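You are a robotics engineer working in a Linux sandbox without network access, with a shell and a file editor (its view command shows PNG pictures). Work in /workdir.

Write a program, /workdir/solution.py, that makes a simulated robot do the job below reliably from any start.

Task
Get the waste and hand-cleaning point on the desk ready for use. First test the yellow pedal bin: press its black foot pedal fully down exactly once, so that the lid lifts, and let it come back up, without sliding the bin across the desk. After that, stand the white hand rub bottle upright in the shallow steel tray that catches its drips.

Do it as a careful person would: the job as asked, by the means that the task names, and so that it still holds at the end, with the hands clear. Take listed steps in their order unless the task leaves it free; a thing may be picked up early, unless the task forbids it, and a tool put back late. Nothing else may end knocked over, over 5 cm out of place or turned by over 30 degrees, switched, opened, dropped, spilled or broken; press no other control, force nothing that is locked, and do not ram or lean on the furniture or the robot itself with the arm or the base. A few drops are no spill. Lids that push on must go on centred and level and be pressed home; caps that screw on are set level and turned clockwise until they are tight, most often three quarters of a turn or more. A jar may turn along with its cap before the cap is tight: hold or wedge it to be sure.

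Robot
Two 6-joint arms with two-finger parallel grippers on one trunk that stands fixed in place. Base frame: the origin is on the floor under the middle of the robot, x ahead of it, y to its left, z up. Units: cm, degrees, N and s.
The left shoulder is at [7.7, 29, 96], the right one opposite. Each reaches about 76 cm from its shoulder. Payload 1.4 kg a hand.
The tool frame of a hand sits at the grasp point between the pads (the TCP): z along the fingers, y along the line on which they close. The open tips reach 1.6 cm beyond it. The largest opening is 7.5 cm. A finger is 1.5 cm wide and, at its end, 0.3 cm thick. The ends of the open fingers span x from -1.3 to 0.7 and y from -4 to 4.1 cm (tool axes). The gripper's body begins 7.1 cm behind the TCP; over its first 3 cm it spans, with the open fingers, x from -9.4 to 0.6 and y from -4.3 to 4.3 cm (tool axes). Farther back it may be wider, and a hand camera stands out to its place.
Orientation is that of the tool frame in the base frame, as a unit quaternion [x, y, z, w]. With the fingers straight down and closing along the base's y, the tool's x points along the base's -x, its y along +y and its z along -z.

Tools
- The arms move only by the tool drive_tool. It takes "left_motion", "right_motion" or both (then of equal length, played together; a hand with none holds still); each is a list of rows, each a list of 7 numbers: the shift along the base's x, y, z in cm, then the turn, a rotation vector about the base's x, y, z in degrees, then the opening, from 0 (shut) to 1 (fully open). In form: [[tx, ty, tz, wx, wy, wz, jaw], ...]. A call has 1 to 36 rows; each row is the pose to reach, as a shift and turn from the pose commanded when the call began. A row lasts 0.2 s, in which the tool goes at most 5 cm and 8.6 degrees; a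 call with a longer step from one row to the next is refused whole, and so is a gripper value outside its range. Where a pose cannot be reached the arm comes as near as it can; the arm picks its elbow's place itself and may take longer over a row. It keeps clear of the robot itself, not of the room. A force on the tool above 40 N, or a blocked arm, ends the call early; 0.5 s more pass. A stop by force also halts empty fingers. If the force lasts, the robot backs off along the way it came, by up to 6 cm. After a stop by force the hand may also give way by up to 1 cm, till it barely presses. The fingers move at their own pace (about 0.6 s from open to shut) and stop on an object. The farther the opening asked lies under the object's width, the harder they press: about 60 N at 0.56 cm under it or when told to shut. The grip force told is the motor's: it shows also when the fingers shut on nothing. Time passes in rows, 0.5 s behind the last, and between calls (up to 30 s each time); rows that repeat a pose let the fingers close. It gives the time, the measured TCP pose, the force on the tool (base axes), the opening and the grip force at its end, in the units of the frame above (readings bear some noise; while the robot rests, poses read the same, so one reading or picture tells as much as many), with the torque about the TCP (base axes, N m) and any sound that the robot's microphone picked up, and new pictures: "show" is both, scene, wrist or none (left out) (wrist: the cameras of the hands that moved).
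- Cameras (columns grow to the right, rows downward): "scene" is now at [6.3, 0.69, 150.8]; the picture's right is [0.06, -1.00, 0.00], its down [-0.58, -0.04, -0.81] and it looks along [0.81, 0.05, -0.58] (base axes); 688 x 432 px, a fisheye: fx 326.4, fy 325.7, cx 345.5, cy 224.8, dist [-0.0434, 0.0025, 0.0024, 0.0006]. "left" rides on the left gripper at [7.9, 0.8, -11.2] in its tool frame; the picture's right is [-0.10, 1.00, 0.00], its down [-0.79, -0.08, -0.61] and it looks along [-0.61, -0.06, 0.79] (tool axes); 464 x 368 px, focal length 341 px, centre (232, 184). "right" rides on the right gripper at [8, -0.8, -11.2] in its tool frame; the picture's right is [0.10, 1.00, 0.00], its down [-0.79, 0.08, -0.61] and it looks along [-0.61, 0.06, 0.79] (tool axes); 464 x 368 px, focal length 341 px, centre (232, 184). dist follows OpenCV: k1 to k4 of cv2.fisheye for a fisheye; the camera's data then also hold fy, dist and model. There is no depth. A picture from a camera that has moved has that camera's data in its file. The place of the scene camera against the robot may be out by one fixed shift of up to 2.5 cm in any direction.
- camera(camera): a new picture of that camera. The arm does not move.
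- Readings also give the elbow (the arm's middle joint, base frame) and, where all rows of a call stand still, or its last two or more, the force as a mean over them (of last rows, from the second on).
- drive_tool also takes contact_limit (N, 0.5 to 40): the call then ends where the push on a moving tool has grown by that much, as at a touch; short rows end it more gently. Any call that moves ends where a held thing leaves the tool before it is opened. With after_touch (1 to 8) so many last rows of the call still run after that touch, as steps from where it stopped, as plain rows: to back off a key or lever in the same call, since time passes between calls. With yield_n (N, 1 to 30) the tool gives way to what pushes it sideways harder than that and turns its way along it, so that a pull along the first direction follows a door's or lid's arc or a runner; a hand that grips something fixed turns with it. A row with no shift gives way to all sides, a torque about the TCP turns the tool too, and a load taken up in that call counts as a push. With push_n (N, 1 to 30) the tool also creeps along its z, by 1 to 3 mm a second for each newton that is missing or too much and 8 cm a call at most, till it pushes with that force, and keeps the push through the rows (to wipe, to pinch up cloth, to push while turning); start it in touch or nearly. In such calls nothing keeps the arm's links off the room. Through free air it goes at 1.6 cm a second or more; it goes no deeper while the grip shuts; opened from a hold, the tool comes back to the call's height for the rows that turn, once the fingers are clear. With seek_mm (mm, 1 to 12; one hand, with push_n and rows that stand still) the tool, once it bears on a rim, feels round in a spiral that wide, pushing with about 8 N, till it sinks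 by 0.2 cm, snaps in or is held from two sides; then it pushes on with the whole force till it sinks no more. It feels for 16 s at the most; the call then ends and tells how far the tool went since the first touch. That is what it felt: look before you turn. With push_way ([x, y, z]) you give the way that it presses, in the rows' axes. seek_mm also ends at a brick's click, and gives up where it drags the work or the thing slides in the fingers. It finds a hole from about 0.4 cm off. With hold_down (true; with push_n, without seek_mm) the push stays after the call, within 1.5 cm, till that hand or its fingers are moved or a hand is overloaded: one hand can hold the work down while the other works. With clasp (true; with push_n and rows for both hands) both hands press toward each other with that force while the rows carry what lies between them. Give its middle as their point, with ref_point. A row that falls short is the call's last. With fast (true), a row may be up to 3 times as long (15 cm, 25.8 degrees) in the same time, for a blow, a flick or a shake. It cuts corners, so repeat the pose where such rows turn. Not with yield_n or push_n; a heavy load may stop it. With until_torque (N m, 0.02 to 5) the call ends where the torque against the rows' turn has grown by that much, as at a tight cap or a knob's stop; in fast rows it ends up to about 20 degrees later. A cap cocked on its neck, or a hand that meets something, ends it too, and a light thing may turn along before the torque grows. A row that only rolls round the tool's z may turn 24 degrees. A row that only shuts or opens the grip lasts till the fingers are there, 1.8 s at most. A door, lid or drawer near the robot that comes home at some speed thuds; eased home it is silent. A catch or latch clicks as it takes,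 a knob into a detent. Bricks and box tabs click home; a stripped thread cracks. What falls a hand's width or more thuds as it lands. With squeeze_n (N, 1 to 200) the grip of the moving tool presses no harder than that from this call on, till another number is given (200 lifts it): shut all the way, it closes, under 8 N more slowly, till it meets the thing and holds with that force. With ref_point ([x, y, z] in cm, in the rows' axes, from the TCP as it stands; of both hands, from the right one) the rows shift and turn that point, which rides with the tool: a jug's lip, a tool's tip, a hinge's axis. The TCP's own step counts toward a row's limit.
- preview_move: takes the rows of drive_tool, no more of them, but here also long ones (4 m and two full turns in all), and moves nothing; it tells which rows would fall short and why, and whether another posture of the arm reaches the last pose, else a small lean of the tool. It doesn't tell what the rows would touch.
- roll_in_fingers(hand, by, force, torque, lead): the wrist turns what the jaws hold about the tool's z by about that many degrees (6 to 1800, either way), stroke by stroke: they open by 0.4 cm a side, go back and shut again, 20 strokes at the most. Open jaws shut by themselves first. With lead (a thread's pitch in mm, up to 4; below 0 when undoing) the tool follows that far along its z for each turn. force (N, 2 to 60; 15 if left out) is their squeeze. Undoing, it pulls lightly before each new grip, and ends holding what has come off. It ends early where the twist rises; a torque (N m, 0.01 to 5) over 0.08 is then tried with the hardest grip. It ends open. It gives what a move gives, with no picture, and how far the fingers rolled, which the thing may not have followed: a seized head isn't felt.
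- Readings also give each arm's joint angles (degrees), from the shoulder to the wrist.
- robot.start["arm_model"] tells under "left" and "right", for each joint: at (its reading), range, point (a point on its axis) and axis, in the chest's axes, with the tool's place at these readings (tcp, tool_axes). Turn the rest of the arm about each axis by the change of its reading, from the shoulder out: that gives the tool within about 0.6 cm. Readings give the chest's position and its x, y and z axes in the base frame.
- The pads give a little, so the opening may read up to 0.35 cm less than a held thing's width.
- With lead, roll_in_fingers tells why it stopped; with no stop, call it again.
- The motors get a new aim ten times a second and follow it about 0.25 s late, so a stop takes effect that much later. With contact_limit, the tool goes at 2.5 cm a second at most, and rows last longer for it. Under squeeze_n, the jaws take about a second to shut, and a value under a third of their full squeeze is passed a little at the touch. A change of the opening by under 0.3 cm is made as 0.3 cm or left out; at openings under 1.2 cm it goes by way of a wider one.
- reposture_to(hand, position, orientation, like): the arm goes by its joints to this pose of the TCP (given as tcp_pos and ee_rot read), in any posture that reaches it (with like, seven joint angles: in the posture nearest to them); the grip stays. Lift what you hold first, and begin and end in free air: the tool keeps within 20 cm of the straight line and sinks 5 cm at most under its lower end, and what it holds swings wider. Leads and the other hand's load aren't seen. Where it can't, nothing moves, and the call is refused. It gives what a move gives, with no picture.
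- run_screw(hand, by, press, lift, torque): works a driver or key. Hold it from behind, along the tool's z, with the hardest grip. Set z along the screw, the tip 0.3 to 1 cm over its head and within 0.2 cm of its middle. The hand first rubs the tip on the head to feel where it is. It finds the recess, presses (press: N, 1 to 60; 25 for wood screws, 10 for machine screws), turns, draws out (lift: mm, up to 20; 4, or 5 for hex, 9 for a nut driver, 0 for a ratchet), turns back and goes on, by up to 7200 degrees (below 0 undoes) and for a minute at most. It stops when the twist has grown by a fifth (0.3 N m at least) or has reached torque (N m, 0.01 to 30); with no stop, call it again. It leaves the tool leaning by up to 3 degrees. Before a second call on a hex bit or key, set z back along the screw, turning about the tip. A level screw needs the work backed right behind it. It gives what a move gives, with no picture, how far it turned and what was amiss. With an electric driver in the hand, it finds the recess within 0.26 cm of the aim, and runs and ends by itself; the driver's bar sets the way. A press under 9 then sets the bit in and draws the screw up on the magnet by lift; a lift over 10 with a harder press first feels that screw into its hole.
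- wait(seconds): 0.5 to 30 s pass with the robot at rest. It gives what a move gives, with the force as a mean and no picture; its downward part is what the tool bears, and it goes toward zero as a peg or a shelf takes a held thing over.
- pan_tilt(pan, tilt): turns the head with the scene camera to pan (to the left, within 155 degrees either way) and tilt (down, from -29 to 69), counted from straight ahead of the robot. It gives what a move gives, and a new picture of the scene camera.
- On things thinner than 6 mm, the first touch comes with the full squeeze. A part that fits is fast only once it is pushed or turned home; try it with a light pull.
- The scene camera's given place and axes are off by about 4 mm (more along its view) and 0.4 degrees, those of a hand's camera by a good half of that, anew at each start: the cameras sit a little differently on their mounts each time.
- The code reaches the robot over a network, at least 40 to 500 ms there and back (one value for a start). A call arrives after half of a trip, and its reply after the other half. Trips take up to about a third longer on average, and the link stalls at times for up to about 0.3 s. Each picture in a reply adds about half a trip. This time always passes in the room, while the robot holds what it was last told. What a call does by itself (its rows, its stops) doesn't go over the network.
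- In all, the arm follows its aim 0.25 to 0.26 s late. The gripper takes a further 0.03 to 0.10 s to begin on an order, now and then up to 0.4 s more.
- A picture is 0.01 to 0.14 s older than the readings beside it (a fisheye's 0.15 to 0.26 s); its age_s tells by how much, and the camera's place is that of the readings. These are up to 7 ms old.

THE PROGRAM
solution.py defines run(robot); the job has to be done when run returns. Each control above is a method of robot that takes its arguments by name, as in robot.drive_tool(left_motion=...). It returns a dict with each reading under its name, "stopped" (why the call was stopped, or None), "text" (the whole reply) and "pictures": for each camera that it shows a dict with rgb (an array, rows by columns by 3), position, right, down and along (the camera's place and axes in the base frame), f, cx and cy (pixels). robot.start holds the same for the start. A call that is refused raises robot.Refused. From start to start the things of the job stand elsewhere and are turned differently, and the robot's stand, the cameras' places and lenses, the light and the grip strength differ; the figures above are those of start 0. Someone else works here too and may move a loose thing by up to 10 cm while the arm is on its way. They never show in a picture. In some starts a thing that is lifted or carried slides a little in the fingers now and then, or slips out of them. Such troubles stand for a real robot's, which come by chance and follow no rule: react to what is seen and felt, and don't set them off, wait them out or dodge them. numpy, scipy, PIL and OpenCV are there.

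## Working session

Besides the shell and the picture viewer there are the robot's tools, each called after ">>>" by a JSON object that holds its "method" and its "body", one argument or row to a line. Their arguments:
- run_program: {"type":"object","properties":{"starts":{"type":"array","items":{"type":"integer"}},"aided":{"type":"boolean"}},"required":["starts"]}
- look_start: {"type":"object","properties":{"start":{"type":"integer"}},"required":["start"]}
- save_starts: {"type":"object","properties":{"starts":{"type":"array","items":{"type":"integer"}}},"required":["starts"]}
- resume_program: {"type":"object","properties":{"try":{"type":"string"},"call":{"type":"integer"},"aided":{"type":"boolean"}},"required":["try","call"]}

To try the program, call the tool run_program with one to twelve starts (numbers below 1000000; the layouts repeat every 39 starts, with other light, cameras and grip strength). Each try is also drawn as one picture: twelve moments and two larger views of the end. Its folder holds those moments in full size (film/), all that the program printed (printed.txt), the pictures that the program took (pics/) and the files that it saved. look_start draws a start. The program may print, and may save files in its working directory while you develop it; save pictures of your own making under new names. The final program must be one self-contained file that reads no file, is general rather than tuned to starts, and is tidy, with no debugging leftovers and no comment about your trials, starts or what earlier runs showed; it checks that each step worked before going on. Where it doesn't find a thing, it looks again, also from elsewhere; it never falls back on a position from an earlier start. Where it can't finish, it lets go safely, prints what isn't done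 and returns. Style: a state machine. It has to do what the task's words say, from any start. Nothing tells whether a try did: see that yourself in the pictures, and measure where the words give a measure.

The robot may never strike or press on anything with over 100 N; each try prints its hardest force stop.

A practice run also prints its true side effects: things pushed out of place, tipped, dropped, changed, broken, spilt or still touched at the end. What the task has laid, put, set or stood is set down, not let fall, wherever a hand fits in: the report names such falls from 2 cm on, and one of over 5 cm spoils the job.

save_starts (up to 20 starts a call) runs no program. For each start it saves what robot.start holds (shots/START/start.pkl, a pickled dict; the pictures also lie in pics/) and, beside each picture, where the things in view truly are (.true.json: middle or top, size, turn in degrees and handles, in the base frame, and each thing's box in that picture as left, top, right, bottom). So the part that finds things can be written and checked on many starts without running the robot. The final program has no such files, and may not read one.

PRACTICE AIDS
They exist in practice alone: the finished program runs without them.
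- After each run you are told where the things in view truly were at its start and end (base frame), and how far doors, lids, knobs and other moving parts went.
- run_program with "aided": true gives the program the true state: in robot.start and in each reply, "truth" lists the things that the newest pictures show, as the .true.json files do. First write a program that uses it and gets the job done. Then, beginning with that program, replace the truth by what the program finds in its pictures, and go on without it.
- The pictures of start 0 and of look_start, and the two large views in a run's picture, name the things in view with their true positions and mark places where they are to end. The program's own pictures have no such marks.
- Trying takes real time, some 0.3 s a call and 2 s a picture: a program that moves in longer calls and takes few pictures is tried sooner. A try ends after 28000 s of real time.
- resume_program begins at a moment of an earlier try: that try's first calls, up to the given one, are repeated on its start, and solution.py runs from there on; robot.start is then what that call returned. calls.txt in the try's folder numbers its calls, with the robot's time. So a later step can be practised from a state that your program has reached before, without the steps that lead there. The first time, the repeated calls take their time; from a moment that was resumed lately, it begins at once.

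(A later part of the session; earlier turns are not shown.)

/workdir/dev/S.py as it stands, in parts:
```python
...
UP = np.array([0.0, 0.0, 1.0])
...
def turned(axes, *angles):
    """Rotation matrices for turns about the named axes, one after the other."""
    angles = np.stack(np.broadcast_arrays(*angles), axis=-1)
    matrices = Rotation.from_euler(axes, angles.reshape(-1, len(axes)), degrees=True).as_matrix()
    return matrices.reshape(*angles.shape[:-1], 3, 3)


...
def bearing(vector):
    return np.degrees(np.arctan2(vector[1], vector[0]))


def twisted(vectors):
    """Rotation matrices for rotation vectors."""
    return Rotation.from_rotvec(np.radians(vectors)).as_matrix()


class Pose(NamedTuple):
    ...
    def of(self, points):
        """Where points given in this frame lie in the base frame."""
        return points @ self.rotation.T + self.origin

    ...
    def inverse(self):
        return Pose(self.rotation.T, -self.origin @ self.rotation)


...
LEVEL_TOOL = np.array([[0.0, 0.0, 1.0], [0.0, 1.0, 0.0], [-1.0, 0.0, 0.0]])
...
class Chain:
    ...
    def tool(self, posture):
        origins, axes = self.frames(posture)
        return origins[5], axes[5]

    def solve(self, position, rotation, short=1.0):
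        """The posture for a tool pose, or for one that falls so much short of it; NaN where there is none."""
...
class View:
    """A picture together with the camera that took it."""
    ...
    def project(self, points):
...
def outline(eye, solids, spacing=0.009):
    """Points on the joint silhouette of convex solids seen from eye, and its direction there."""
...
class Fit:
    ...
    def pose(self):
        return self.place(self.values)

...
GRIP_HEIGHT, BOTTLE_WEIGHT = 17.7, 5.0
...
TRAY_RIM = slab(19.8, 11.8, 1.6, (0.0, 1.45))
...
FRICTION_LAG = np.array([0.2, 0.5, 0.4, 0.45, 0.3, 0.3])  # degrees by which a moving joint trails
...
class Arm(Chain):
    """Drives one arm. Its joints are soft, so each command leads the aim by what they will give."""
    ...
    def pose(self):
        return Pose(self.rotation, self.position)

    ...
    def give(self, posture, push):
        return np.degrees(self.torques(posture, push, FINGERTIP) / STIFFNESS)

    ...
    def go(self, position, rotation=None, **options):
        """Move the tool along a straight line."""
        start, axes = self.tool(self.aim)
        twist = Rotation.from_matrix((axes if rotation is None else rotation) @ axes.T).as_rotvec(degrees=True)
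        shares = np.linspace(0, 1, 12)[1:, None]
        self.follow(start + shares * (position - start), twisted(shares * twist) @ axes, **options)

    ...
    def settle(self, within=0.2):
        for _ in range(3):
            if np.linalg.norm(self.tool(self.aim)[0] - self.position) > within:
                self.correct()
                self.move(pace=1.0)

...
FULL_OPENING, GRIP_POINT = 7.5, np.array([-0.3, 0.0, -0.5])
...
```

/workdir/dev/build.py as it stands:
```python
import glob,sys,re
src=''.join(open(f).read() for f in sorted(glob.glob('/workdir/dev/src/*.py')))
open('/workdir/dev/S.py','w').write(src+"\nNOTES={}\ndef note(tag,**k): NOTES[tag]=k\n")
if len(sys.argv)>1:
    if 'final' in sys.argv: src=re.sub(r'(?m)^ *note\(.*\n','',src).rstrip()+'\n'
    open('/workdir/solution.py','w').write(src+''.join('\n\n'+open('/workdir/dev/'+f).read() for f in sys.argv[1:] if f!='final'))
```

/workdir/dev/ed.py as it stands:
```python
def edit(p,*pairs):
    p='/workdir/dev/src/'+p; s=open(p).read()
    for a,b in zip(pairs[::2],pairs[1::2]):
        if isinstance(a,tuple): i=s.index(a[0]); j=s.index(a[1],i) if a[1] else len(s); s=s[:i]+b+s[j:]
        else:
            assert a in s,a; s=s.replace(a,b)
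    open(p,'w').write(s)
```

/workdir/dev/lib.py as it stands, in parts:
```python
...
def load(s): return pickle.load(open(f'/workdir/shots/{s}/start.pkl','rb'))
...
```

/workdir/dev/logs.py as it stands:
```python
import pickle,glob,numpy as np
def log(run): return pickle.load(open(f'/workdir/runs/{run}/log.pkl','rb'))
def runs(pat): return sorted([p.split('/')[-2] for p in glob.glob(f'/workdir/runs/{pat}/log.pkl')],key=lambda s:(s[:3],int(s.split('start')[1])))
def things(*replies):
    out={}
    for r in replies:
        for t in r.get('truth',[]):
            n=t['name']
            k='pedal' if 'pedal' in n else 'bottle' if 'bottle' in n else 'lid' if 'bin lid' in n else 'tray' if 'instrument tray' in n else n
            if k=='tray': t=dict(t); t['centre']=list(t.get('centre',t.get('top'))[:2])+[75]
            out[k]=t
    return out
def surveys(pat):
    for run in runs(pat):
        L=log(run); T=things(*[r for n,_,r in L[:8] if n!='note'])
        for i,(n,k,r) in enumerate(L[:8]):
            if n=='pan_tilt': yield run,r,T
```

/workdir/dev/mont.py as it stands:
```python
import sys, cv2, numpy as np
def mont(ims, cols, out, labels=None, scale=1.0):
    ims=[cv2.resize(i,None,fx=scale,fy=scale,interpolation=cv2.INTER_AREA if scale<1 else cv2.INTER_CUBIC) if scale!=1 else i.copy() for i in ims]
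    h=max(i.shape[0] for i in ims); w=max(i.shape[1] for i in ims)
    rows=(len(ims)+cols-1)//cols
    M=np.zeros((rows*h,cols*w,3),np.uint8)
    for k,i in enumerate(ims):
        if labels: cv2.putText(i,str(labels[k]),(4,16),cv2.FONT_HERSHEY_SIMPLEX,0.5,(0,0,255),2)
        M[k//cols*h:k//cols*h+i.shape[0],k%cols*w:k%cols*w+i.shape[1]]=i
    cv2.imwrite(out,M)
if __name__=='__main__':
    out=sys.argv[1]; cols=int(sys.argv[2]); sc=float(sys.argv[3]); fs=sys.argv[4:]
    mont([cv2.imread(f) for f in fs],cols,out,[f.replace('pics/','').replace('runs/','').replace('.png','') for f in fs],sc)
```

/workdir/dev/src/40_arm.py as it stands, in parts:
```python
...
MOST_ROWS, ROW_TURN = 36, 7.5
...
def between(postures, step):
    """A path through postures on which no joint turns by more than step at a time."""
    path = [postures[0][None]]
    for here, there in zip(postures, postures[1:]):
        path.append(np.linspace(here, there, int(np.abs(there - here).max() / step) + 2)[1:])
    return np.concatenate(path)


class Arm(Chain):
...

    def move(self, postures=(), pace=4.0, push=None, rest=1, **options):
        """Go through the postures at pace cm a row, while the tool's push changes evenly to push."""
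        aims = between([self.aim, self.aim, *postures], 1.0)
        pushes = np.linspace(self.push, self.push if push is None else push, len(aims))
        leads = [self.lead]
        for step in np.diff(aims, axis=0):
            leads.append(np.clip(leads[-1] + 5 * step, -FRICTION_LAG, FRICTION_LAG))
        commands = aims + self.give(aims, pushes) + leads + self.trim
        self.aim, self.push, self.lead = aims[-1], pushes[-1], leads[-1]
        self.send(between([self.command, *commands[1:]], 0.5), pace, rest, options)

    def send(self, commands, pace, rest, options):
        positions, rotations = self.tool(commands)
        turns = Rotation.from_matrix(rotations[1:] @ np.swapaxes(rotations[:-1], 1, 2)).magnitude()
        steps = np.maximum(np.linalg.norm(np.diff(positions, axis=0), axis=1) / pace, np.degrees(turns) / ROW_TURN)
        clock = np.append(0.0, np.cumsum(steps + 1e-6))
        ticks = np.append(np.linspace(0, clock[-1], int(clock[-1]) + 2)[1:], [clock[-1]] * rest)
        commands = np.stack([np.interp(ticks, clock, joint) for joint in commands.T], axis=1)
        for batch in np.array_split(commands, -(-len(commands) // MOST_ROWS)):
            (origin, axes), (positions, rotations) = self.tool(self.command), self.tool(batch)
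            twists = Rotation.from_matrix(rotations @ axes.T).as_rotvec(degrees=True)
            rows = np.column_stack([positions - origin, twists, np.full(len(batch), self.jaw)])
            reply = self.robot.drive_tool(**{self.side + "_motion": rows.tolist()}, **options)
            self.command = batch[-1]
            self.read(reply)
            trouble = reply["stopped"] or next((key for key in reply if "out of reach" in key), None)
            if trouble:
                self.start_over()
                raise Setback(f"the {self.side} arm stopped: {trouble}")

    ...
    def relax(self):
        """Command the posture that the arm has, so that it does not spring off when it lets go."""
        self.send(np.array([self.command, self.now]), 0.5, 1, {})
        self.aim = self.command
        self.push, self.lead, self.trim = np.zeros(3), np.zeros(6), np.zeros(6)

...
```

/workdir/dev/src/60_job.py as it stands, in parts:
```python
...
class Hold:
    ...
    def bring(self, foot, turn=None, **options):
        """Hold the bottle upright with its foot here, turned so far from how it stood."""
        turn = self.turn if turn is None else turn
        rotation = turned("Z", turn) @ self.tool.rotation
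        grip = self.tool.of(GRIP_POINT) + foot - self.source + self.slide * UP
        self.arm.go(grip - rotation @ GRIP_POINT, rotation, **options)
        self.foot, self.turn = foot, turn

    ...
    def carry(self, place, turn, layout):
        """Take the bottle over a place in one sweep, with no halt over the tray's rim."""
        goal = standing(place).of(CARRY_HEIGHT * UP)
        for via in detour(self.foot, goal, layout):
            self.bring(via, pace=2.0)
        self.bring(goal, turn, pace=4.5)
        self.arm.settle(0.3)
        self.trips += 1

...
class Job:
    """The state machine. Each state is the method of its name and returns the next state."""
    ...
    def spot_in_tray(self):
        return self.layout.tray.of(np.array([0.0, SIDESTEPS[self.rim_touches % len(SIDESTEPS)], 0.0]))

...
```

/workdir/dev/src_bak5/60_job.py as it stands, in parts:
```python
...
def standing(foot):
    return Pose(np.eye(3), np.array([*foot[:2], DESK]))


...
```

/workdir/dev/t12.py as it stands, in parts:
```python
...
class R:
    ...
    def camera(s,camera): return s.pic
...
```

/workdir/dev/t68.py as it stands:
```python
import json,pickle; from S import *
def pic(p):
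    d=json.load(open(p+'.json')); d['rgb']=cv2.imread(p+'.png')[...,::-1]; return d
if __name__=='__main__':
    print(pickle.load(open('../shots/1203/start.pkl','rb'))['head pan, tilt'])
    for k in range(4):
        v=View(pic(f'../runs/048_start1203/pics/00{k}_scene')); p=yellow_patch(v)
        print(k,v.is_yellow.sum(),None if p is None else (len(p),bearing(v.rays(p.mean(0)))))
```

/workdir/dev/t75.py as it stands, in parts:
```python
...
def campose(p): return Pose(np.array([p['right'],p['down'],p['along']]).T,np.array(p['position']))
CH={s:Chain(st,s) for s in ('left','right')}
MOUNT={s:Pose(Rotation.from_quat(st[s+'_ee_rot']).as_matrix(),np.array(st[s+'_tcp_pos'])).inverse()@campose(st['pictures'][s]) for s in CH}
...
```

View /workdir/view/z.png

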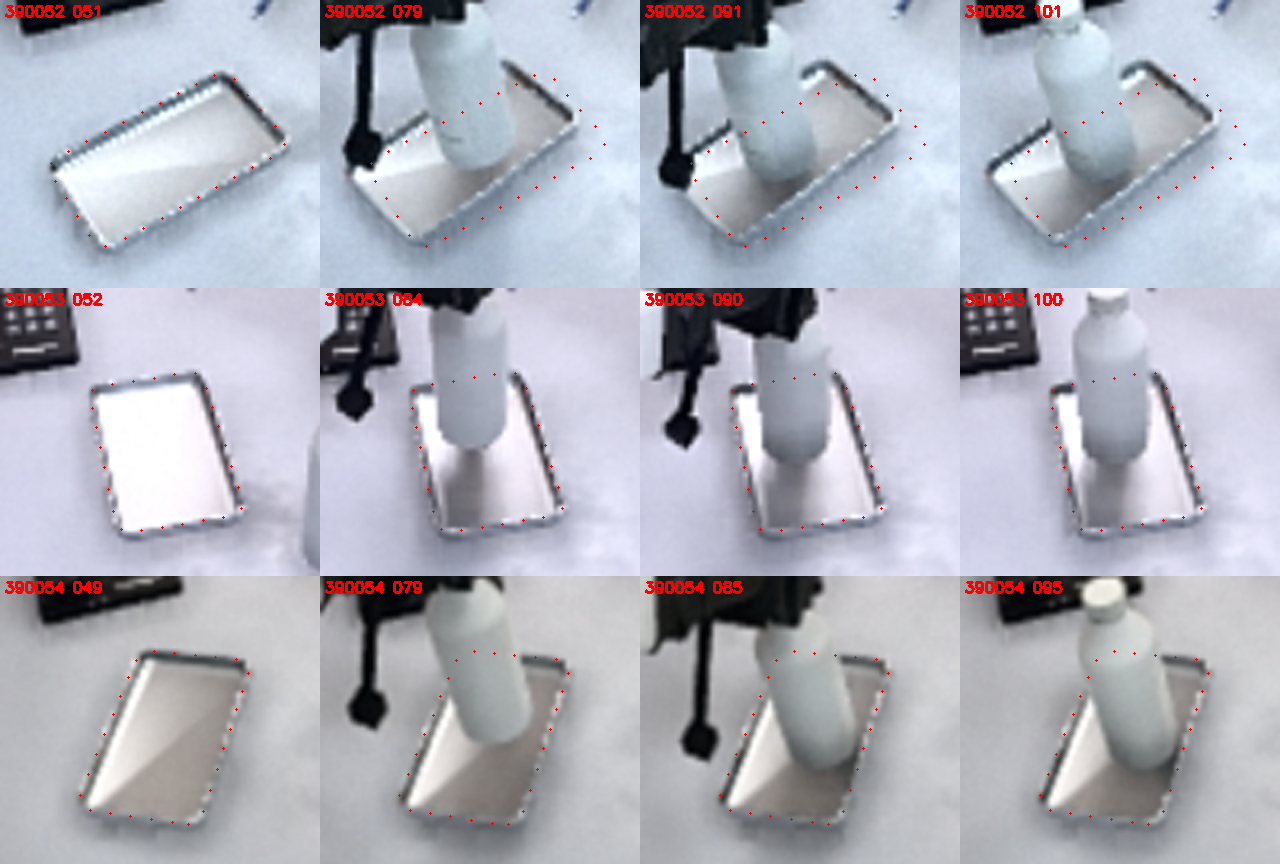

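```bash
cd /workdir/dev && ls ../runs/057_start390052/film; cat > t78.py <<'EOF'
from t75 import *
from mont import mont
np.set_printoptions(precision=2,suppress=True,linewidth=200)
C=pickle.load(open('trays.pkl','rb')); ims=[];lab=[]
run='057_start390052'; c=[c for c in C if c['run']==run][0]; tray=Pose(*c['tray'])
for n in ('053','056','065','079'):
    v=View(pic(f'../runs/{run}/pics/{n}_scene'),c['shift'])
    x,y=np.rint(v.project(tray.of(3*UP))).astype(int); x+=20; im=cv2.resize(v.rgb.astype(np.uint8)[y-65:y+45,x-75:x+75,::-1],None,fx=2.1,fy=2.1,interpolation=cv2.INTER_CUBIC)
    for u in v.project(outline(v.eye,[tray.of(TRAY_RIM)],0.02)[0]): cv2.circle(im,tuple(np.rint((u-[x-75.5,y-65.5])*2.1).astype(int).tolist()),1,(0,0,255),-1)
    ims.append(im); lab.append(n)
for n in ('067','073','078','084'):
    p=pic(f'../runs/{run}/pics/{n}_left'); t=campose(p)@MOUNT['left'].inverse(); print(n,t.of(GRIP_POINT),-np.degrees(np.arcsin(t.rotation[2,2])),bearing(t.rotation[:,2]))
    ims.append(cv2.resize(p['rgb'][...,::-1],(315,250))); lab.append(n)
mont(ims,4,'../view/z.png',lab)
EOF
python3 t78.py
```

```text
00_0s.png
01_11s.png
02_22s.png
03_37s.png
04_50s.png
05_71s.png
06_73s.png
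07_85s.png
08_105s.png
09_122s.png
10_135s.png
11_136s.png
067 [64.45 -6.72 92.85] 30.744157621563502 -34.51995416055573
073 [64.3  -6.51 96.99] 30.966360312218093 -34.1940208393384
078 [65.8  13.71 96.76] 30.965121311310373 -15.535046493251432
084 [66.84 15.87 96.71] 31.093659945841782 -13.339940902146433
```

View /workdir/view/z.png

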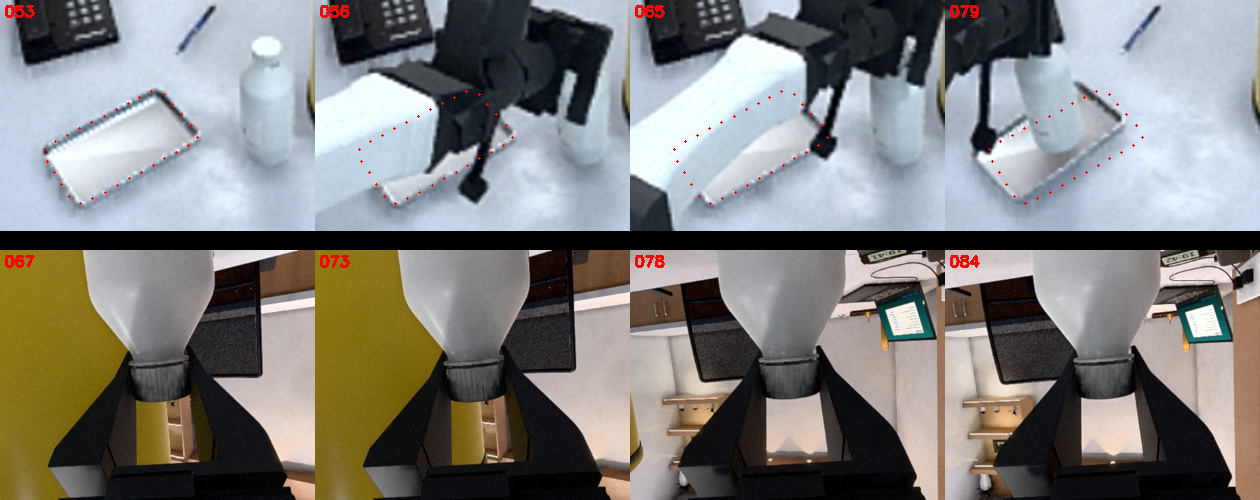

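```bash
cd /workdir; cat > solution.py <<'EOF'
def run(robot):
    s = robot.start
    print({k: s[k] for k in s if k in ('t', 'left_tcp_pos', 'left_ft_force', 'heard', 'stopped', 'left_joint angles')})
    r = robot.camera(camera='scene')
    print([(t['name'], t.get('centre', t.get('top')), t.get('turn')) for t in r['truth']])
EOF
```

```text
(no output)
```

>>> {"method": "resume_program", "body": {
  "try": "057_start390052",
  "call": 61,
  "aided": true
}}

```text
start 390052: the program ran to its end; ended at 106 s after 1 calls; force stops 0; side effects: counter rub is still touched; picture: runs/058_start390052/film.png
truly, at the start (base frame, cm): soiled waste bin pedal middle [55.4, -24.6, 78.9], turned to -0.0 degrees (shut 0.0, open 6.0); hand rub bottle middle [64.4, -7.0, 84.5], turned 168.0 degrees; instrument tray top [65.8, 13.2, 75.3], turned 122.0 degrees; instrument tray middle [65.8, 13.2, 75.9], turned 122.0 degrees
truly, at the end (base frame, cm): soiled waste bin pedal middle [55.4, -24.6, 78.9], turned to -0.0 degrees (shut 0.0, open 6.0); hand rub bottle middle [65.8, 14.6, 87.7], turned -168.0 degrees; instrument tray top [67.1, 15.6, 75.3], turned 131.0 degrees; instrument tray middle [67.1, 15.6, 75.9], turned 131.0 degrees; pen middle [89.8, 1.5, 75.5], turned -30.0 degrees; desk phone middle [93.9, 24.2, 78.5], turned -75.0 degrees; sweet jar middle [86.1, 49.5, 93.6], turned -95.0 degrees; soiled waste bin middle [70.4, -25.9, 92.2], turned -95.0 degrees; soiled waste bin lid middle [70.3, -25.9, 111.3], turned to -0.0 degrees (shut 0.0, open 94.0)
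truly, parts that move: soiled waste bin pedal turns from 0 (shut) to 6 (open) degrees: -0 at the start, -0 to 6.5 on the way, -0 at the end; soiled waste bin lid turns from 0 (shut) to 94 (open) degrees: -0 at the start, -0 to 31.3 on the way, -0 at the end
{'stopped': None, 't': 105.3, 'left_tcp_pos': [66.18, 14.35, 95.79], 'left_ft_force': [7.7, -0.4, -4.6], 'left_joint angles': [14.4, 40.0, 0.0, 73.7, 7.2, 90.3, 3.2]}
[('soiled waste bin pedal', [55.4, -24.6, 78.9], None), ('hand rub bottle', [65.8, 14.6, 87.7], None), ('instrument tray', [67.1, 15.6, 75.3], None), ('instrument tray', [67.1, 15.6, 75.9], None), ('pen', [89.8, 1.5, 75.5], None), ('desk phone', [93.9, 24.2, 78.5], None), ('sweet jar', [86.1, 49.5, 93.6], None), ('soiled waste bin', [70.4, -25.9, 92.2], None), ('soiled waste bin lid', [70.3, -25.9, 111.3], None)]
```

>>> {"method": "resume_program", "body": {
  "try": "057_start390052",
  "call": 59,
  "aided": true
}}

```text
start 390052: the program ran to its end; ended at 103 s after 1 calls; force stops 0; side effects: counter rub is still touched; picture: runs/059_start390052/film.png
truly, at the start (base frame, cm): soiled waste bin pedal middle [55.4, -24.6, 78.9], turned to -0.0 degrees (shut 0.0, open 6.0); hand rub bottle middle [64.4, -7.0, 84.5], turned 168.0 degrees; instrument tray top [65.8, 13.2, 75.3], turned 122.0 degrees; instrument tray middle [65.8, 13.2, 75.9], turned 122.0 degrees
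truly, at the end (base frame, cm): soiled waste bin pedal middle [55.4, -24.6, 78.9], turned to -0.0 degrees (shut 0.0, open 6.0); hand rub bottle middle [64.1, -6.6, 88.4], turned 168.0 degrees; instrument tray top [65.8, 13.2, 75.3], turned 122.0 degrees; soiled waste bin middle [70.4, -25.9, 92.2], turned -95.0 degrees; soiled waste bin lid middle [70.3, -25.9, 111.3], turned to -0.0 degrees (shut 0.0, open 94.0); instrument tray middle [65.8, 13.2, 75.9], turned 122.0 degrees; pen middle [89.8, 1.5, 75.5], turned -30.0 degrees
truly, parts that move: soiled waste bin pedal turns from 0 (shut) to 6 (open) degrees: -0 at the start, -0 to 6.5 on the way, -0 at the end; soiled waste bin lid turns from 0 (shut) to 94 (open) degrees: -0 at the start, -0 to 31.3 on the way, -0 at the end
{'stopped': None, 't': 102.9, 'left_tcp_pos': [64.54, -6.65, 96.46], 'left_ft_force': [-3.0, 3.4, -6.1], 'left_joint angles': [31.4, 67.4, 0.0, 21.6, 32.1, 87.6, 1.4]}
[('soiled waste bin pedal', [55.4, -24.6, 78.9], None), ('hand rub bottle', [64.1, -6.6, 88.4], None), ('instrument tray', [65.8, 13.2, 75.3], None), ('soiled waste bin', [70.4, -25.9, 92.2], None), ('soiled waste bin lid', [70.3, -25.9, 111.3], None), ('instrument tray', [65.8, 13.2, 75.9], None), ('pen', [89.8, 1.5, 75.5], None)]
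```

```bash
cd /workdir && cat > dev/h_carry.py <<'EOF'
def note(*a,**k): pass
np.set_printoptions(precision=2,suppress=True)
def run(robot):
    arm=Arm(robot,'left'); arm.jaw=0.0; arm.push=BOTTLE_WEIGHT*UP; arm.lead=FRICTION_LAG*[0,-1,-1,1,0,0]
    arm.command=arm.aim+arm.give(arm.aim,arm.push)+arm.lead
    def tray():
        T={t['name']:t.get('centre',t.get('top')) for t in robot.camera(camera='left')['truth']+robot.camera(camera='scene')['truth']}
        return T.get('instrument tray'),T.get('hand rub bottle')
    p0,r0=arm.tool(arm.aim); r1=turned('Z',19)@r0; p1=np.array([65.86,13.7,arm.pose.of(GRIP_POINT)[2]])-r1@GRIP_POINT
    for pace,up in TESTS:
        arm.go(p0+(up-1)*UP,r0,pace=1.0); arm.go(p0+up*UP,r0,pace=1.0); arm.settle(0.4); b=tray()[1]
        arm.go(p1+up*UP,r1,pace=pace); print(pace,up,'from',b,'->',*tray())
        arm.go(p1+(up+2)*UP,r1,pace=1.0); arm.go(p0+(up+2)*UP,r0,pace=1.5)
TESTS=[(1.5,0),(4.5,2),(4.5,1),(3.0,0),(4.5,0.5),(4.5,0)]
EOF
python3 dev/build.py h_carry.py
```

```text
(no output)
```

>>> {"method": "resume_program", "body": {
  "try": "057_start390052",
  "call": 59,
  "aided": true
}}

```text
start 390052: the program crashed; ended at 124 s after 19 calls; force stops 0; side effects: counter rub is still touched; picture: runs/060_start390052/film.png
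truly, at the start (base frame, cm): soiled waste bin pedal middle [55.4, -24.6, 78.9], turned to -0.0 degrees (shut 0.0, open 6.0); hand rub bottle middle [64.4, -7.0, 84.5], turned 168.0 degrees; instrument tray top [65.8, 13.2, 75.3], turned 122.0 degrees; instrument tray middle [65.8, 13.2, 75.9], turned 122.0 degrees
truly, at the end (base frame, cm): soiled waste bin pedal middle [55.4, -24.6, 78.9], turned to -0.0 degrees (shut 0.0, open 6.0); hand rub bottle middle [66.1, 14.0, 90.6], turned -167.0 degrees; instrument tray top [65.8, 13.2, 75.3], turned 122.0 degrees; instrument tray middle [65.8, 13.2, 75.9], turned 122.0 degrees; handset middle [92.2, 28.8, 80.8], turned -74.0 degrees; pen middle [89.8, 1.5, 75.5], turned -30.0 degrees; desk phone middle [93.9, 24.2, 78.5], turned -75.0 degrees; sweet jar middle [86.1, 49.5, 93.6], turned -95.0 degrees; soiled waste bin lid middle [70.3, -25.9, 111.3], turned to -0.0 degrees (shut 0.0, open 94.0); soiled waste bin middle [70.4, -25.9, 92.2], turned -95.0 degrees
truly, parts that move: soiled waste bin pedal turns from 0 (shut) to 6 (open) degrees: -0 at the start, -0 to -0 on the way, -0 at the end; soiled waste bin lid turns from 0 (shut) to 94 (open) degrees: -0 at the start, -0 to -0 on the way, -0 at the end
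1.5 0 from [64.0, -6.5, 88.4] -> [65.8, 13.2, 75.9] [65.8, 13.6, 86.8]
4.5 2 from [63.5, -6.3, 89.1] -> [65.8, 13.2, 75.9] [66.3, 14.0, 89.2]
Traceback (most recent call last):
  File "solution.py", line 1507, in run
    arm.go(p1+(up+2)*UP,r1,pace=1.0); arm.go(p0+(up+2)*UP,r0,pace=1.5)
                                      ~~~~~~^^^^^^^^^^^^^^^^^^^^^^^^^^
  File "solution.py", line 832, in go
    self.follow(start + shares * (position - start), twisted(shares * twist) @ axes, **options)
    ~~~~~~~~~~~^^^^^^^^^^^^^^^^^^^^^^^^^^^^^^^^^^^^^^^^^^^^^^^^^^^^^^^^^^^^^^^^^^^^^^^^^^^^^^^^
  File "solution.py", line 824, in follow
    raise Setback(f"the {self.side} arm does not reach far enough")
<run_path>.Setback: the left arm does not reach far enough
```

```bash
cd /workdir/dev; cat > t79.py <<'EOF'
from t75 import *
np.set_printoptions(precision=1,suppress=True,linewidth=200)
C=pickle.load(open('trays.pkl','rb')); R=[]
for c in C:
    if c['nth']: continue
    fs=[f[:-4] for f in sorted(glob.glob(f"../runs/{c['run']}/pics/*{c['side']}.png")) if f<c['now']]
    a,b=[campose(pic(f))@MOUNT[c['side']].inverse() for f in fs[-2:]]; ch=CH[c['side']]
    d=np.linalg.norm(b.origin-a.origin); n=int(d/4.5)+1; s=np.linspace(0,1,n+1)[:,None]
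    tw=Rotation.from_matrix(b.rotation@a.rotation.T).as_rotvec(degrees=True)
    q=ch.solve(a.origin+s*(b.origin-a.origin),twisted(s*tw)@a.rotation,3.0)
    R.append((np.nanmin(np.diff(q[:,3])),c['run'],int(c['run'].split('start')[1])%39,round(d),q[0,2],np.diff(q[:,3]),np.abs(np.diff(q[:,4:],axis=0)).max(0)))
R.sort(key=lambda r:r[0])
for r in R[:14]+R[-3:]: print(*r[1:4],round(r[4]),*r[5:])
print(np.percentile([r[0] for r in R],[0,10,25,50,75,100]))
EOF
python3 t79.py
```

```text
057_start390052 13 20 23 [-10.4  -5.   -3.3  -2.4  -1.7] [0.7 0.4]
054_start390035 35 21 38 [-10.4  -6.   -4.2  -3.1  -2.3] [0.7 0.5]
047_start1201 31 28 43 [-9.2 -6.2 -4.9 -4.  -3.3 -2.8 -2.3] [3.1 0.3]
056_start390070 31 28 45 [-8.8 -6.  -4.7 -3.8 -3.1 -2.5 -2. ] [4.9 0.3]
048_start1205 35 21 49 [-8.6 -5.6 -4.  -2.9 -2. ] [2.3 1.3]
057_start390063 24 25 27 [-8.3 -4.2 -2.8 -1.8 -1.1 -0.5] [0.7 0.4]
054_start390031 31 28 51 [-7.7 -5.6 -4.5 -3.7 -3.1 -2.5 -2.1] [3.  0.2]
048_start1208 38 27 49 [-7.6 -5.  -3.6 -2.6 -1.9 -1.3] [1.  0.6]
054_start390038 38 27 50 [-7.5 -4.9 -3.4 -2.5 -1.7 -1.1] [1.  0.7]
053_start390027 27 20 49 [-7.3 -4.9 -3.6 -2.7 -2. ] [0.8 0.5]
040_start1169 38 27 52 [-7.2 -4.8 -3.5 -2.5 -1.8 -1.2] [1.  0.6]
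056_start390050 11 25 47 [-6.  -4.  -2.9 -2.2 -1.6 -1.1] [0.6 0.4]
052_start1220 11 25 51 [-5.9 -4.1 -3.1 -2.4 -1.8 -1.4] [0.6 0.2]
052_start1222 13 20 44 [-5.8 -3.8 -2.8 -2.1 -1.5] [0.6 0.2]
054_start390030 30 16 94 [3.  3.8 5.2 7.9] [0.9 0.7]
048_start1207 37 16 112 [3.2 4.3 5.7 8.2] [3.1 1.1]
040_start1168 37 16 105 [ 3.7  4.9  6.6 10.7] [0.5 0.1]
[-10.4  -7.2  -3.   -1.5  -0.3   3.7]
```

```bash
cd /workdir/dev && python3 - <<'EOF'
from ed import edit
edit('40_arm.py',
'''    def move(self, postures=(), pace=4.0, push=None, rest=1, **options):
        """Go through the postures at pace cm a row, while the tool's push changes evenly to push."""
''','''    def move(self, postures=(), push=None, **options):
        """Go through the postures, while the tool's push changes evenly to push."""
''',
'''        self.send(between([self.command, *commands[1:]], 0.5), pace, rest, options)

    def send(self, commands, pace, rest, options):
        positions, rotations = self.tool(commands)
        turns = Rotation.from_matrix(rotations[1:] @ np.swapaxes(rotations[:-1], 1, 2)).magnitude()
        steps = np.maximum(np.linalg.norm(np.diff(positions, axis=0), axis=1) / pace, np.degrees(turns) / ROW_TURN)
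''','''        self.send(between([self.command, *commands[1:]], 0.5), **options)

    def send(self, commands, pace=4.0, wrist_rise=np.inf, rest=1):
        """Play commands in rows of at most pace cm, in which the wrist tips up by at most wrist_rise."""
        positions, rotations = self.tool(commands)
        turns = Rotation.from_matrix(rotations[1:] @ np.swapaxes(rotations[:-1], 1, 2)).magnitude()
        steps = np.max([np.linalg.norm(np.diff(positions, axis=0), axis=1) / pace, np.degrees(turns) / ROW_TURN,
                        -np.diff(commands[:, 3]) / wrist_rise], axis=0)
''',
'''rows.tolist()}, **options)''','''rows.tolist()})''',
'''self.send(np.array([self.command, self.now]), 0.5, 1, {})''','''self.send(np.array([self.command, self.now]), pace=0.5)''')
edit('60_job.py',
'''        self.bring(goal, turn, pace=4.5)
''','''        self.bring(goal, turn, pace=4.5, wrist_rise=2.5)  # a wrist that trails would dip the foot onto the rim
''')
EOF
grep -n "contact_limit\|squeeze_n\|show=" src/*.py
cat > h_carry.py <<'EOF'
def note(*a,**k): pass
np.set_printoptions(precision=2,suppress=True)
class Done(BaseException): pass
def probe(self):
    hold,arm,robot=self.hold,self.arm,self.robot
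    def look():
        T={t['name']:np.array(t.get('centre',t.get('top'))) for t in robot.camera(camera='scene')['truth']}
        return T.get('instrument tray',np.full(3,np.nan))[:2],round(T['hand rub bottle'][2]-84.5,1)
    spot=self.spot_in_tray(); live=list(VARIANTS)
    for h in HEIGHTS:
        for v in list(live):
            hold.bring(standing(hold.source).of(1.0*UP),0.0,pace=1.0); hold.bring(standing(hold.source).of(h*UP),pace=1.0); arm.settle(0.4); t0,b0=look()
            hold.bring(standing(spot).of(h*UP),19.0,pace=4.5,wrist_rise=v); t1,b1=look(); moved=np.linalg.norm(t1-t0)
            print('h',h,'rise',v,'foot',b0,'->',b1,'tray moved',round(moved,1),'trim',arm.trim[1:4])
            if moved>0.05: live.remove(v)
            hold.bring(standing(spot).of(5.0*UP),pace=1.0); hold.bring(standing(hold.source).of(3.9*UP),0.0,pace=2.0)
    raise Done
Job.carry_bottle=probe
_run=run
def run(robot):
    try: _run(robot)
    except Done: pass
HEIGHTS=(3.9,3.5,3.1,2.7); VARIANTS=(2.0,3.5,np.inf)
EOF
python3 build.py h_carry.py
```

```text
(no output)
```

>>> {"method": "run_program", "body": {
  "starts": [390052,390035],
  "aided": true
}}

```text
start 390052: the program ran to its end; ended at 246 s after 156 calls; force stops 0; side effects: tray was pushed out of place; counter rub is still touched; picture: runs/061_start390052/film.png
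truly, at the start (base frame, cm): soiled waste bin pedal middle [55.4, -24.6, 78.9], turned to -0.0 degrees (shut 0.0, open 6.0); hand rub bottle middle [64.4, -7.0, 84.5], turned 168.0 degrees; instrument tray top [65.8, 13.2, 75.3], turned 122.0 degrees; instrument tray middle [65.8, 13.2, 75.9], turned 122.0 degrees
truly, at the end (base frame, cm): soiled waste bin pedal middle [55.4, -24.6, 78.9], turned to -0.0 degrees (shut 0.0, open 6.0); hand rub bottle middle [64.0, -5.4, 86.6], turned 156.0 degrees; soiled waste bin middle [70.4, -25.9, 92.2], turned -95.0 degrees; soiled waste bin lid middle [70.3, -25.9, 111.3], turned to -0.0 degrees (shut 0.0, open 94.0)
truly, parts that move: soiled waste bin pedal turns from 0 (shut) to 6 (open) degrees: -0 at the start, -0 to 6.5 on the way, -0 at the end; soiled waste bin lid turns from 0 (shut) to 94 (open) degrees: -0 at the start, -0 to 41.2 on the way, -0 at the end
h 3.9 rise 2.0 foot 3.6 -> 2.9 tray moved 0.0 trim [-0.13 -0.15  0.4 ]
h 3.9 rise 3.5 foot 3.0 -> 3.0 tray moved 0.0 trim [-0.   -0.43  0.05]
h 3.9 rise inf foot 3.0 -> 2.6 tray moved 2.4 trim [-0.1   0.75 -0.28]
h 3.5 rise 2.0 foot 3.1 -> 2.3 tray moved 0.0 trim [ 1.01 -2.91  2.19]
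h 3.5 rise 3.5 foot 2.1 -> 2.3 tray moved 0.0 trim [ 1.01 -2.91  2.19]
CARRY_BOTTLE: the left arm stopped: stopped in row 12 (left hand): the held thing left the tool; the commanded pose is now the measured one
h 3.9 rise 2.0 foot 2.9 -> 2.5 tray moved 0.0 trim [-0.37  2.1  -1.11]
h 3.9 rise 3.5 foot 3.3 -> 1.7 tray moved 0.1 trim [ 0.42 -0.26  0.43]
h 3.9 rise inf foot 2.5 -> 1.5 tray moved 2.5 trim [ 0.73 -0.62  1.09]
h 3.5 rise 2.0 foot 1.8 -> 0.8 tray moved 6.8 trim [ 0.73 -0.62  1.09]

start 390035: the program ran to its end; ended at 272 s after 155 calls; force stops 0; side effects: counter rub is still touched; picture: runs/061_start390035/film.png
truly, at the start (base frame, cm): soiled waste bin pedal middle [57.2, -16.1, 78.9], turned to -0.0 degrees (shut 0.0, open 6.0); hand rub bottle middle [66.4, 2.6, 84.5], turned 57.0 degrees; instrument tray top [56.1, 21.0, 75.3], turned -88.0 degrees; instrument tray middle [56.1, 21.0, 75.9], turned -88.0 degrees
truly, at the end (base frame, cm): soiled waste bin pedal middle [57.2, -16.1, 78.9], turned to -0.0 degrees (shut 0.0, open 6.0); hand rub bottle middle [66.6, 3.0, 89.0], turned 58.0 degrees; instrument tray top [56.1, 21.0, 75.3], turned -88.0 degrees; soiled waste bin middle [72.2, -16.4, 92.2], turned -91.0 degrees; soiled waste bin lid middle [72.1, -16.4, 111.3], turned to -0.0 degrees (shut 0.0, open 94.0); instrument tray middle [56.1, 21.0, 75.9], turned -88.0 degrees; handset middle [87.0, 36.2, 80.8], turned -70.0 degrees; desk phone middle [89.1, 31.7, 78.5], turned -71.0 degrees
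truly, parts that move: soiled waste bin pedal turns from 0 (shut) to 6 (open) degrees: -0 at the start, -0 to 6.5 on the way, -0 at the end; soiled waste bin lid turns from 0 (shut) to 94 (open) degrees: -0 at the start, -0 to 21.7 on the way, -0 at the end
h 3.9 rise 2.0 foot 3.8 -> 4.0 tray moved 0.0 trim [ 0.19 -0.11  0.35]
h 3.9 rise 3.5 foot 3.9 -> 4.0 tray moved 0.0 trim [ 0.19 -0.11  0.35]
h 3.9 rise inf foot 3.8 -> 3.9 tray moved 0.0 trim [ 0.19 -0.11  0.35]
h 3.5 rise 2.0 foot 3.6 -> 3.6 tray moved 0.0 trim [ 0.19 -0.11  0.35]
h 3.5 rise 3.5 foot 3.6 -> 3.5 tray moved 0.0 trim [ 0.19 -0.11  0.35]
h 3.5 rise inf foot 3.2 -> 3.1 tray moved 0.0 trim [ 0.19 -0.11  0.35]
h 3.1 rise 2.0 foot 2.6 -> 2.9 tray moved 0.0 trim [ 0.19 -0.11  0.35]
h 3.1 rise 3.5 foot 3.2 -> 3.0 tray moved 0.0 trim [ 0.19 -0.11  0.35]
h 3.1 rise inf foot 2.7 -> 3.0 tray moved 0.0 trim [ 0.19 -0.02  0.08]
h 2.7 rise 2.0 foot 2.6 -> 3.1 tray moved 0.0 trim [-0.02 -1.23  1.11]
h 2.7 rise 3.5 foot 2.7 -> 2.2 tray moved 0.0 trim [ 0.89 -0.84  1.01]
h 2.7 rise inf foot 2.3 -> 3.3 tray moved 0.0 trim [ 0.52 -1.49  1.32]
```

```bash
cd /workdir/dev; cat > t80.py <<'EOF'
from logs import *
import sys,types
from S import Pose
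import collections
class U(pickle.Unpickler):
    def find_class(s,m,n):
        return Pose if n=='Pose' else super().find_class(m,n)
R=[]
for run in runs('0[2-5]*')+runs('019*'):
    try: L=U(open(f'../runs/{run}/log.pkl','rb')).load()
    except Exception as e: continue
    z0=None; last=None; st=None; zs=[]
    for n,k,r in L:
        if n=='note' and k=='state':
            if st=='CARRY_BOTTLE' and zs: R.append((run,z1-z0,zs[0]-z0,zs[-1]-z0,e)); break
            st=r['state']
            if st=='LIFT_BOTTLE': z0=last[side+'_tcp_pos'][2]; e=last[side+'_joint angles'][3]
            if st=='CARRY_BOTTLE': z1=last[side+'_tcp_pos'][2]
        elif n=='drive_tool':
            last=r; side='left' if 'left_motion' in k else 'right'
            if st=='CARRY_BOTTLE' and not r['stopped']: zs.append(r[side+'_tcp_pos'][2])
A=np.array([r[1:] for r in R]); np.set_printoptions(precision=2,suppress=True)
print(len(R),collections.Counter(r[0][:3] for r in R)); print(np.percentile(A,[0,5,25,50,75,95,100],axis=0))
for r in sorted(R,key=lambda r:r[2])[:6]+sorted(R,key=lambda r:r[4])[:6]: print(r[0],np.array(r[1:]))
EOF
python3 t80.py
```

```text
72 Counter({'020': 12, '035': 12, '019': 12, '037': 8, '038': 6, '046': 6, '024': 5, '021': 4, '036': 2, '043': 2, '034': 1, '039': 1, '045': 1})
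[[  3.51   3.45   3.63  46.9 ]
 [  3.54   3.7    3.74  55.82]
 [  3.64   3.91   3.93  60.  ]
 [  3.74   4.16   4.12  93.55]
 [  3.9    4.49   7.38 117.43]
 [  4.13   4.99   9.37 146.42]
 [  4.23   5.26  10.17 151.3 ]]
037_start17 [ 3.53  3.45  7.38 97.9 ]
020_start1119 [ 3.92  3.5   4.06 59.4 ]
046_start12 [ 3.69  3.54  8.16 68.8 ]
036_start13 [ 3.73  3.68  9.82 57.2 ]
043_start1155 [ 3.8   3.72  3.81 61.1 ]
036_start24 [ 3.64  3.76  9.43 57.8 ]
024_start1131 [ 3.6   4.99  3.65 46.9 ]
020_start1131 [ 3.58  4.53  3.72 48.9 ]
019_start1131 [ 3.68  4.62  3.88 49.1 ]
046_start24 [ 3.79  3.78  9.33 55.6 ]
035_start24 [ 3.79  4.1   8.08 56.  ]
024_start1120 [ 3.9   4.44  3.91 56.3 ]
```

```bash
cd /workdir/dev && cat > t81.py <<'EOF'
from t75 import *
from mont import mont
np.set_printoptions(precision=2,suppress=True,linewidth=200)
ims=[];lab=[]
for run in ('057_start390053','057_start390054'):
    fs=[f[:-4] for f in sorted(glob.glob(f"../runs/{run}/pics/*left.png"))][1:]
    for f in fs:
        p=pic(f); t=campose(p)@MOUNT['left'].inverse(); print(run[-6:],f[-8:-5],t.of(GRIP_POINT),Rotation.from_matrix(t.rotation@LEVEL_TOOL.T).as_euler('ZYX',degrees=True),CH['left'].solve(t.origin,t.rotation,3)[2].round())
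    for f in fs[-5:]: ims.append(cv2.resize(pic(f)['rgb'][...,::-1],(260,206))); lab.append(run[-2:]+' '+f[-8:-5])
mont(ims,5,'../view/z.png',lab)
EOF
python3 t81.py
```

```text
390053 058 [58.06  2.08 96.1 ] [-27.93  24.21   0.08] 93.0
390053 060 [60.49  3.24 92.12] [-27.98  25.     0.03] 91.0
390053 065 [64.58  1.07 90.45] [-28.08  28.9   -0.37] 69.0
390053 067 [64.43  0.77 90.95] [-27.91  29.99   0.1 ] 67.0
390053 074 [64.39  0.46 91.13] [-27.79  29.71   0.34] 67.0
390053 079 [64.37  0.42 95.18] [-27.92  29.81   0.44] 61.0
390053 083 [73.18 18.07 95.06] [-21.66  29.62   0.42] 41.0
390054 055 [50.15  8.79 96.84] [-25.78  31.97   0.16] 112.0
390054 057 [52.15  7.54 97.65] [-27.62  30.94  -3.98] 106.0
390054 062 [55.33  5.8  95.01] [-27.6   27.01  -4.2 ] 104.0
390054 068 [55.44  5.77 94.97] [-27.16  27.01  -4.28] 104.0
390054 073 [55.45  5.74 98.79] [-27.46  26.98  -4.63] 99.0
390054 078 [60.76 33.29 99.04] [-6.47 26.85 -4.41] 98.0
```

View /workdir/view/z.png

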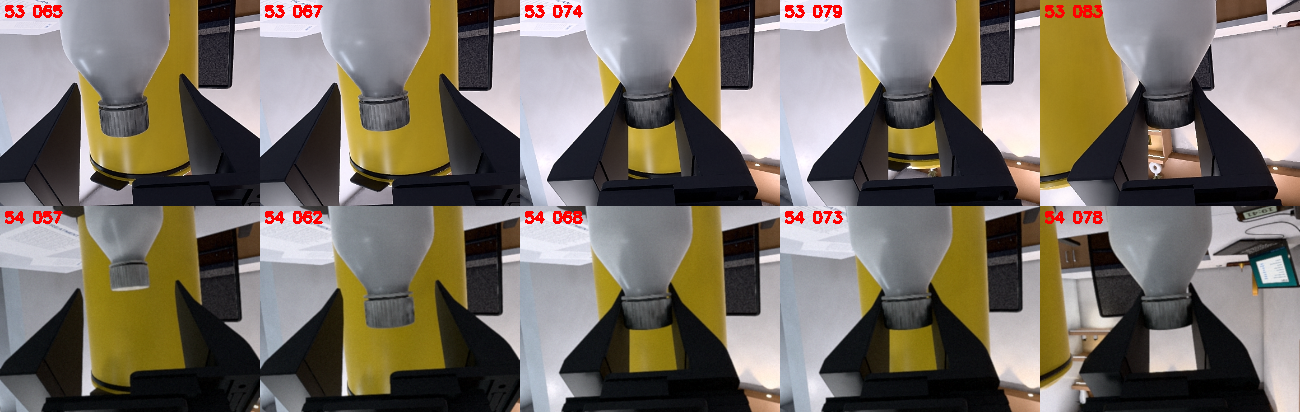

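```bash
cd /workdir && python3 dev/build.py final && grep -c "note(" solution.py; awk 'length>120' solution.py | wc -l; python3 -c "import solution; print('import ok')"; diff dev/final_056.py solution.py; cp solution.py dev/final_062.py; rm -rf dev/src_bak9; cp -r dev/src dev/src_bak9
```

```text
0
0
import ok
784,785c784,785
<     def move(self, postures=(), pace=4.0, push=None, rest=1, **options):
<         """Go through the postures at pace cm a row, while the tool's push changes evenly to push."""
---
>     def move(self, postures=(), push=None, **options):
>         """Go through the postures, while the tool's push changes evenly to push."""
793c793
<         self.send(between([self.command, *commands[1:]], 0.5), pace, rest, options)
---
>         self.send(between([self.command, *commands[1:]], 0.5), **options)
795c795,796
<     def send(self, commands, pace, rest, options):
---
>     def send(self, commands, pace=4.0, wrist_rise=np.inf, rest=1):
>         """Play commands in rows of at most pace cm, in which the wrist tips up by at most wrist_rise."""
798c799,800
<         steps = np.maximum(np.linalg.norm(np.diff(positions, axis=0), axis=1) / pace, np.degrees(turns) / ROW_TURN)
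---
>         steps = np.max([np.linalg.norm(np.diff(positions, axis=0), axis=1) / pace, np.degrees(turns) / ROW_TURN,
>                         -np.diff(commands[:, 3]) / wrist_rise], axis=0)
806c808
<             reply = self.robot.drive_tool(**{self.side + "_motion": rows.tolist()}, **options)
---
>             reply = self.robot.drive_tool(**{self.side + "_motion": rows.tolist()})
852c854
<         self.send(np.array([self.command, self.now]), 0.5, 1, {})
---
>         self.send(np.array([self.command, self.now]), pace=0.5)
1136c1138
<         self.bring(goal, turn, pace=4.5)
---
>         self.bring(goal, turn, pace=4.5, wrist_rise=2.5)  # a wrist that trails would dip the foot onto the rim
```

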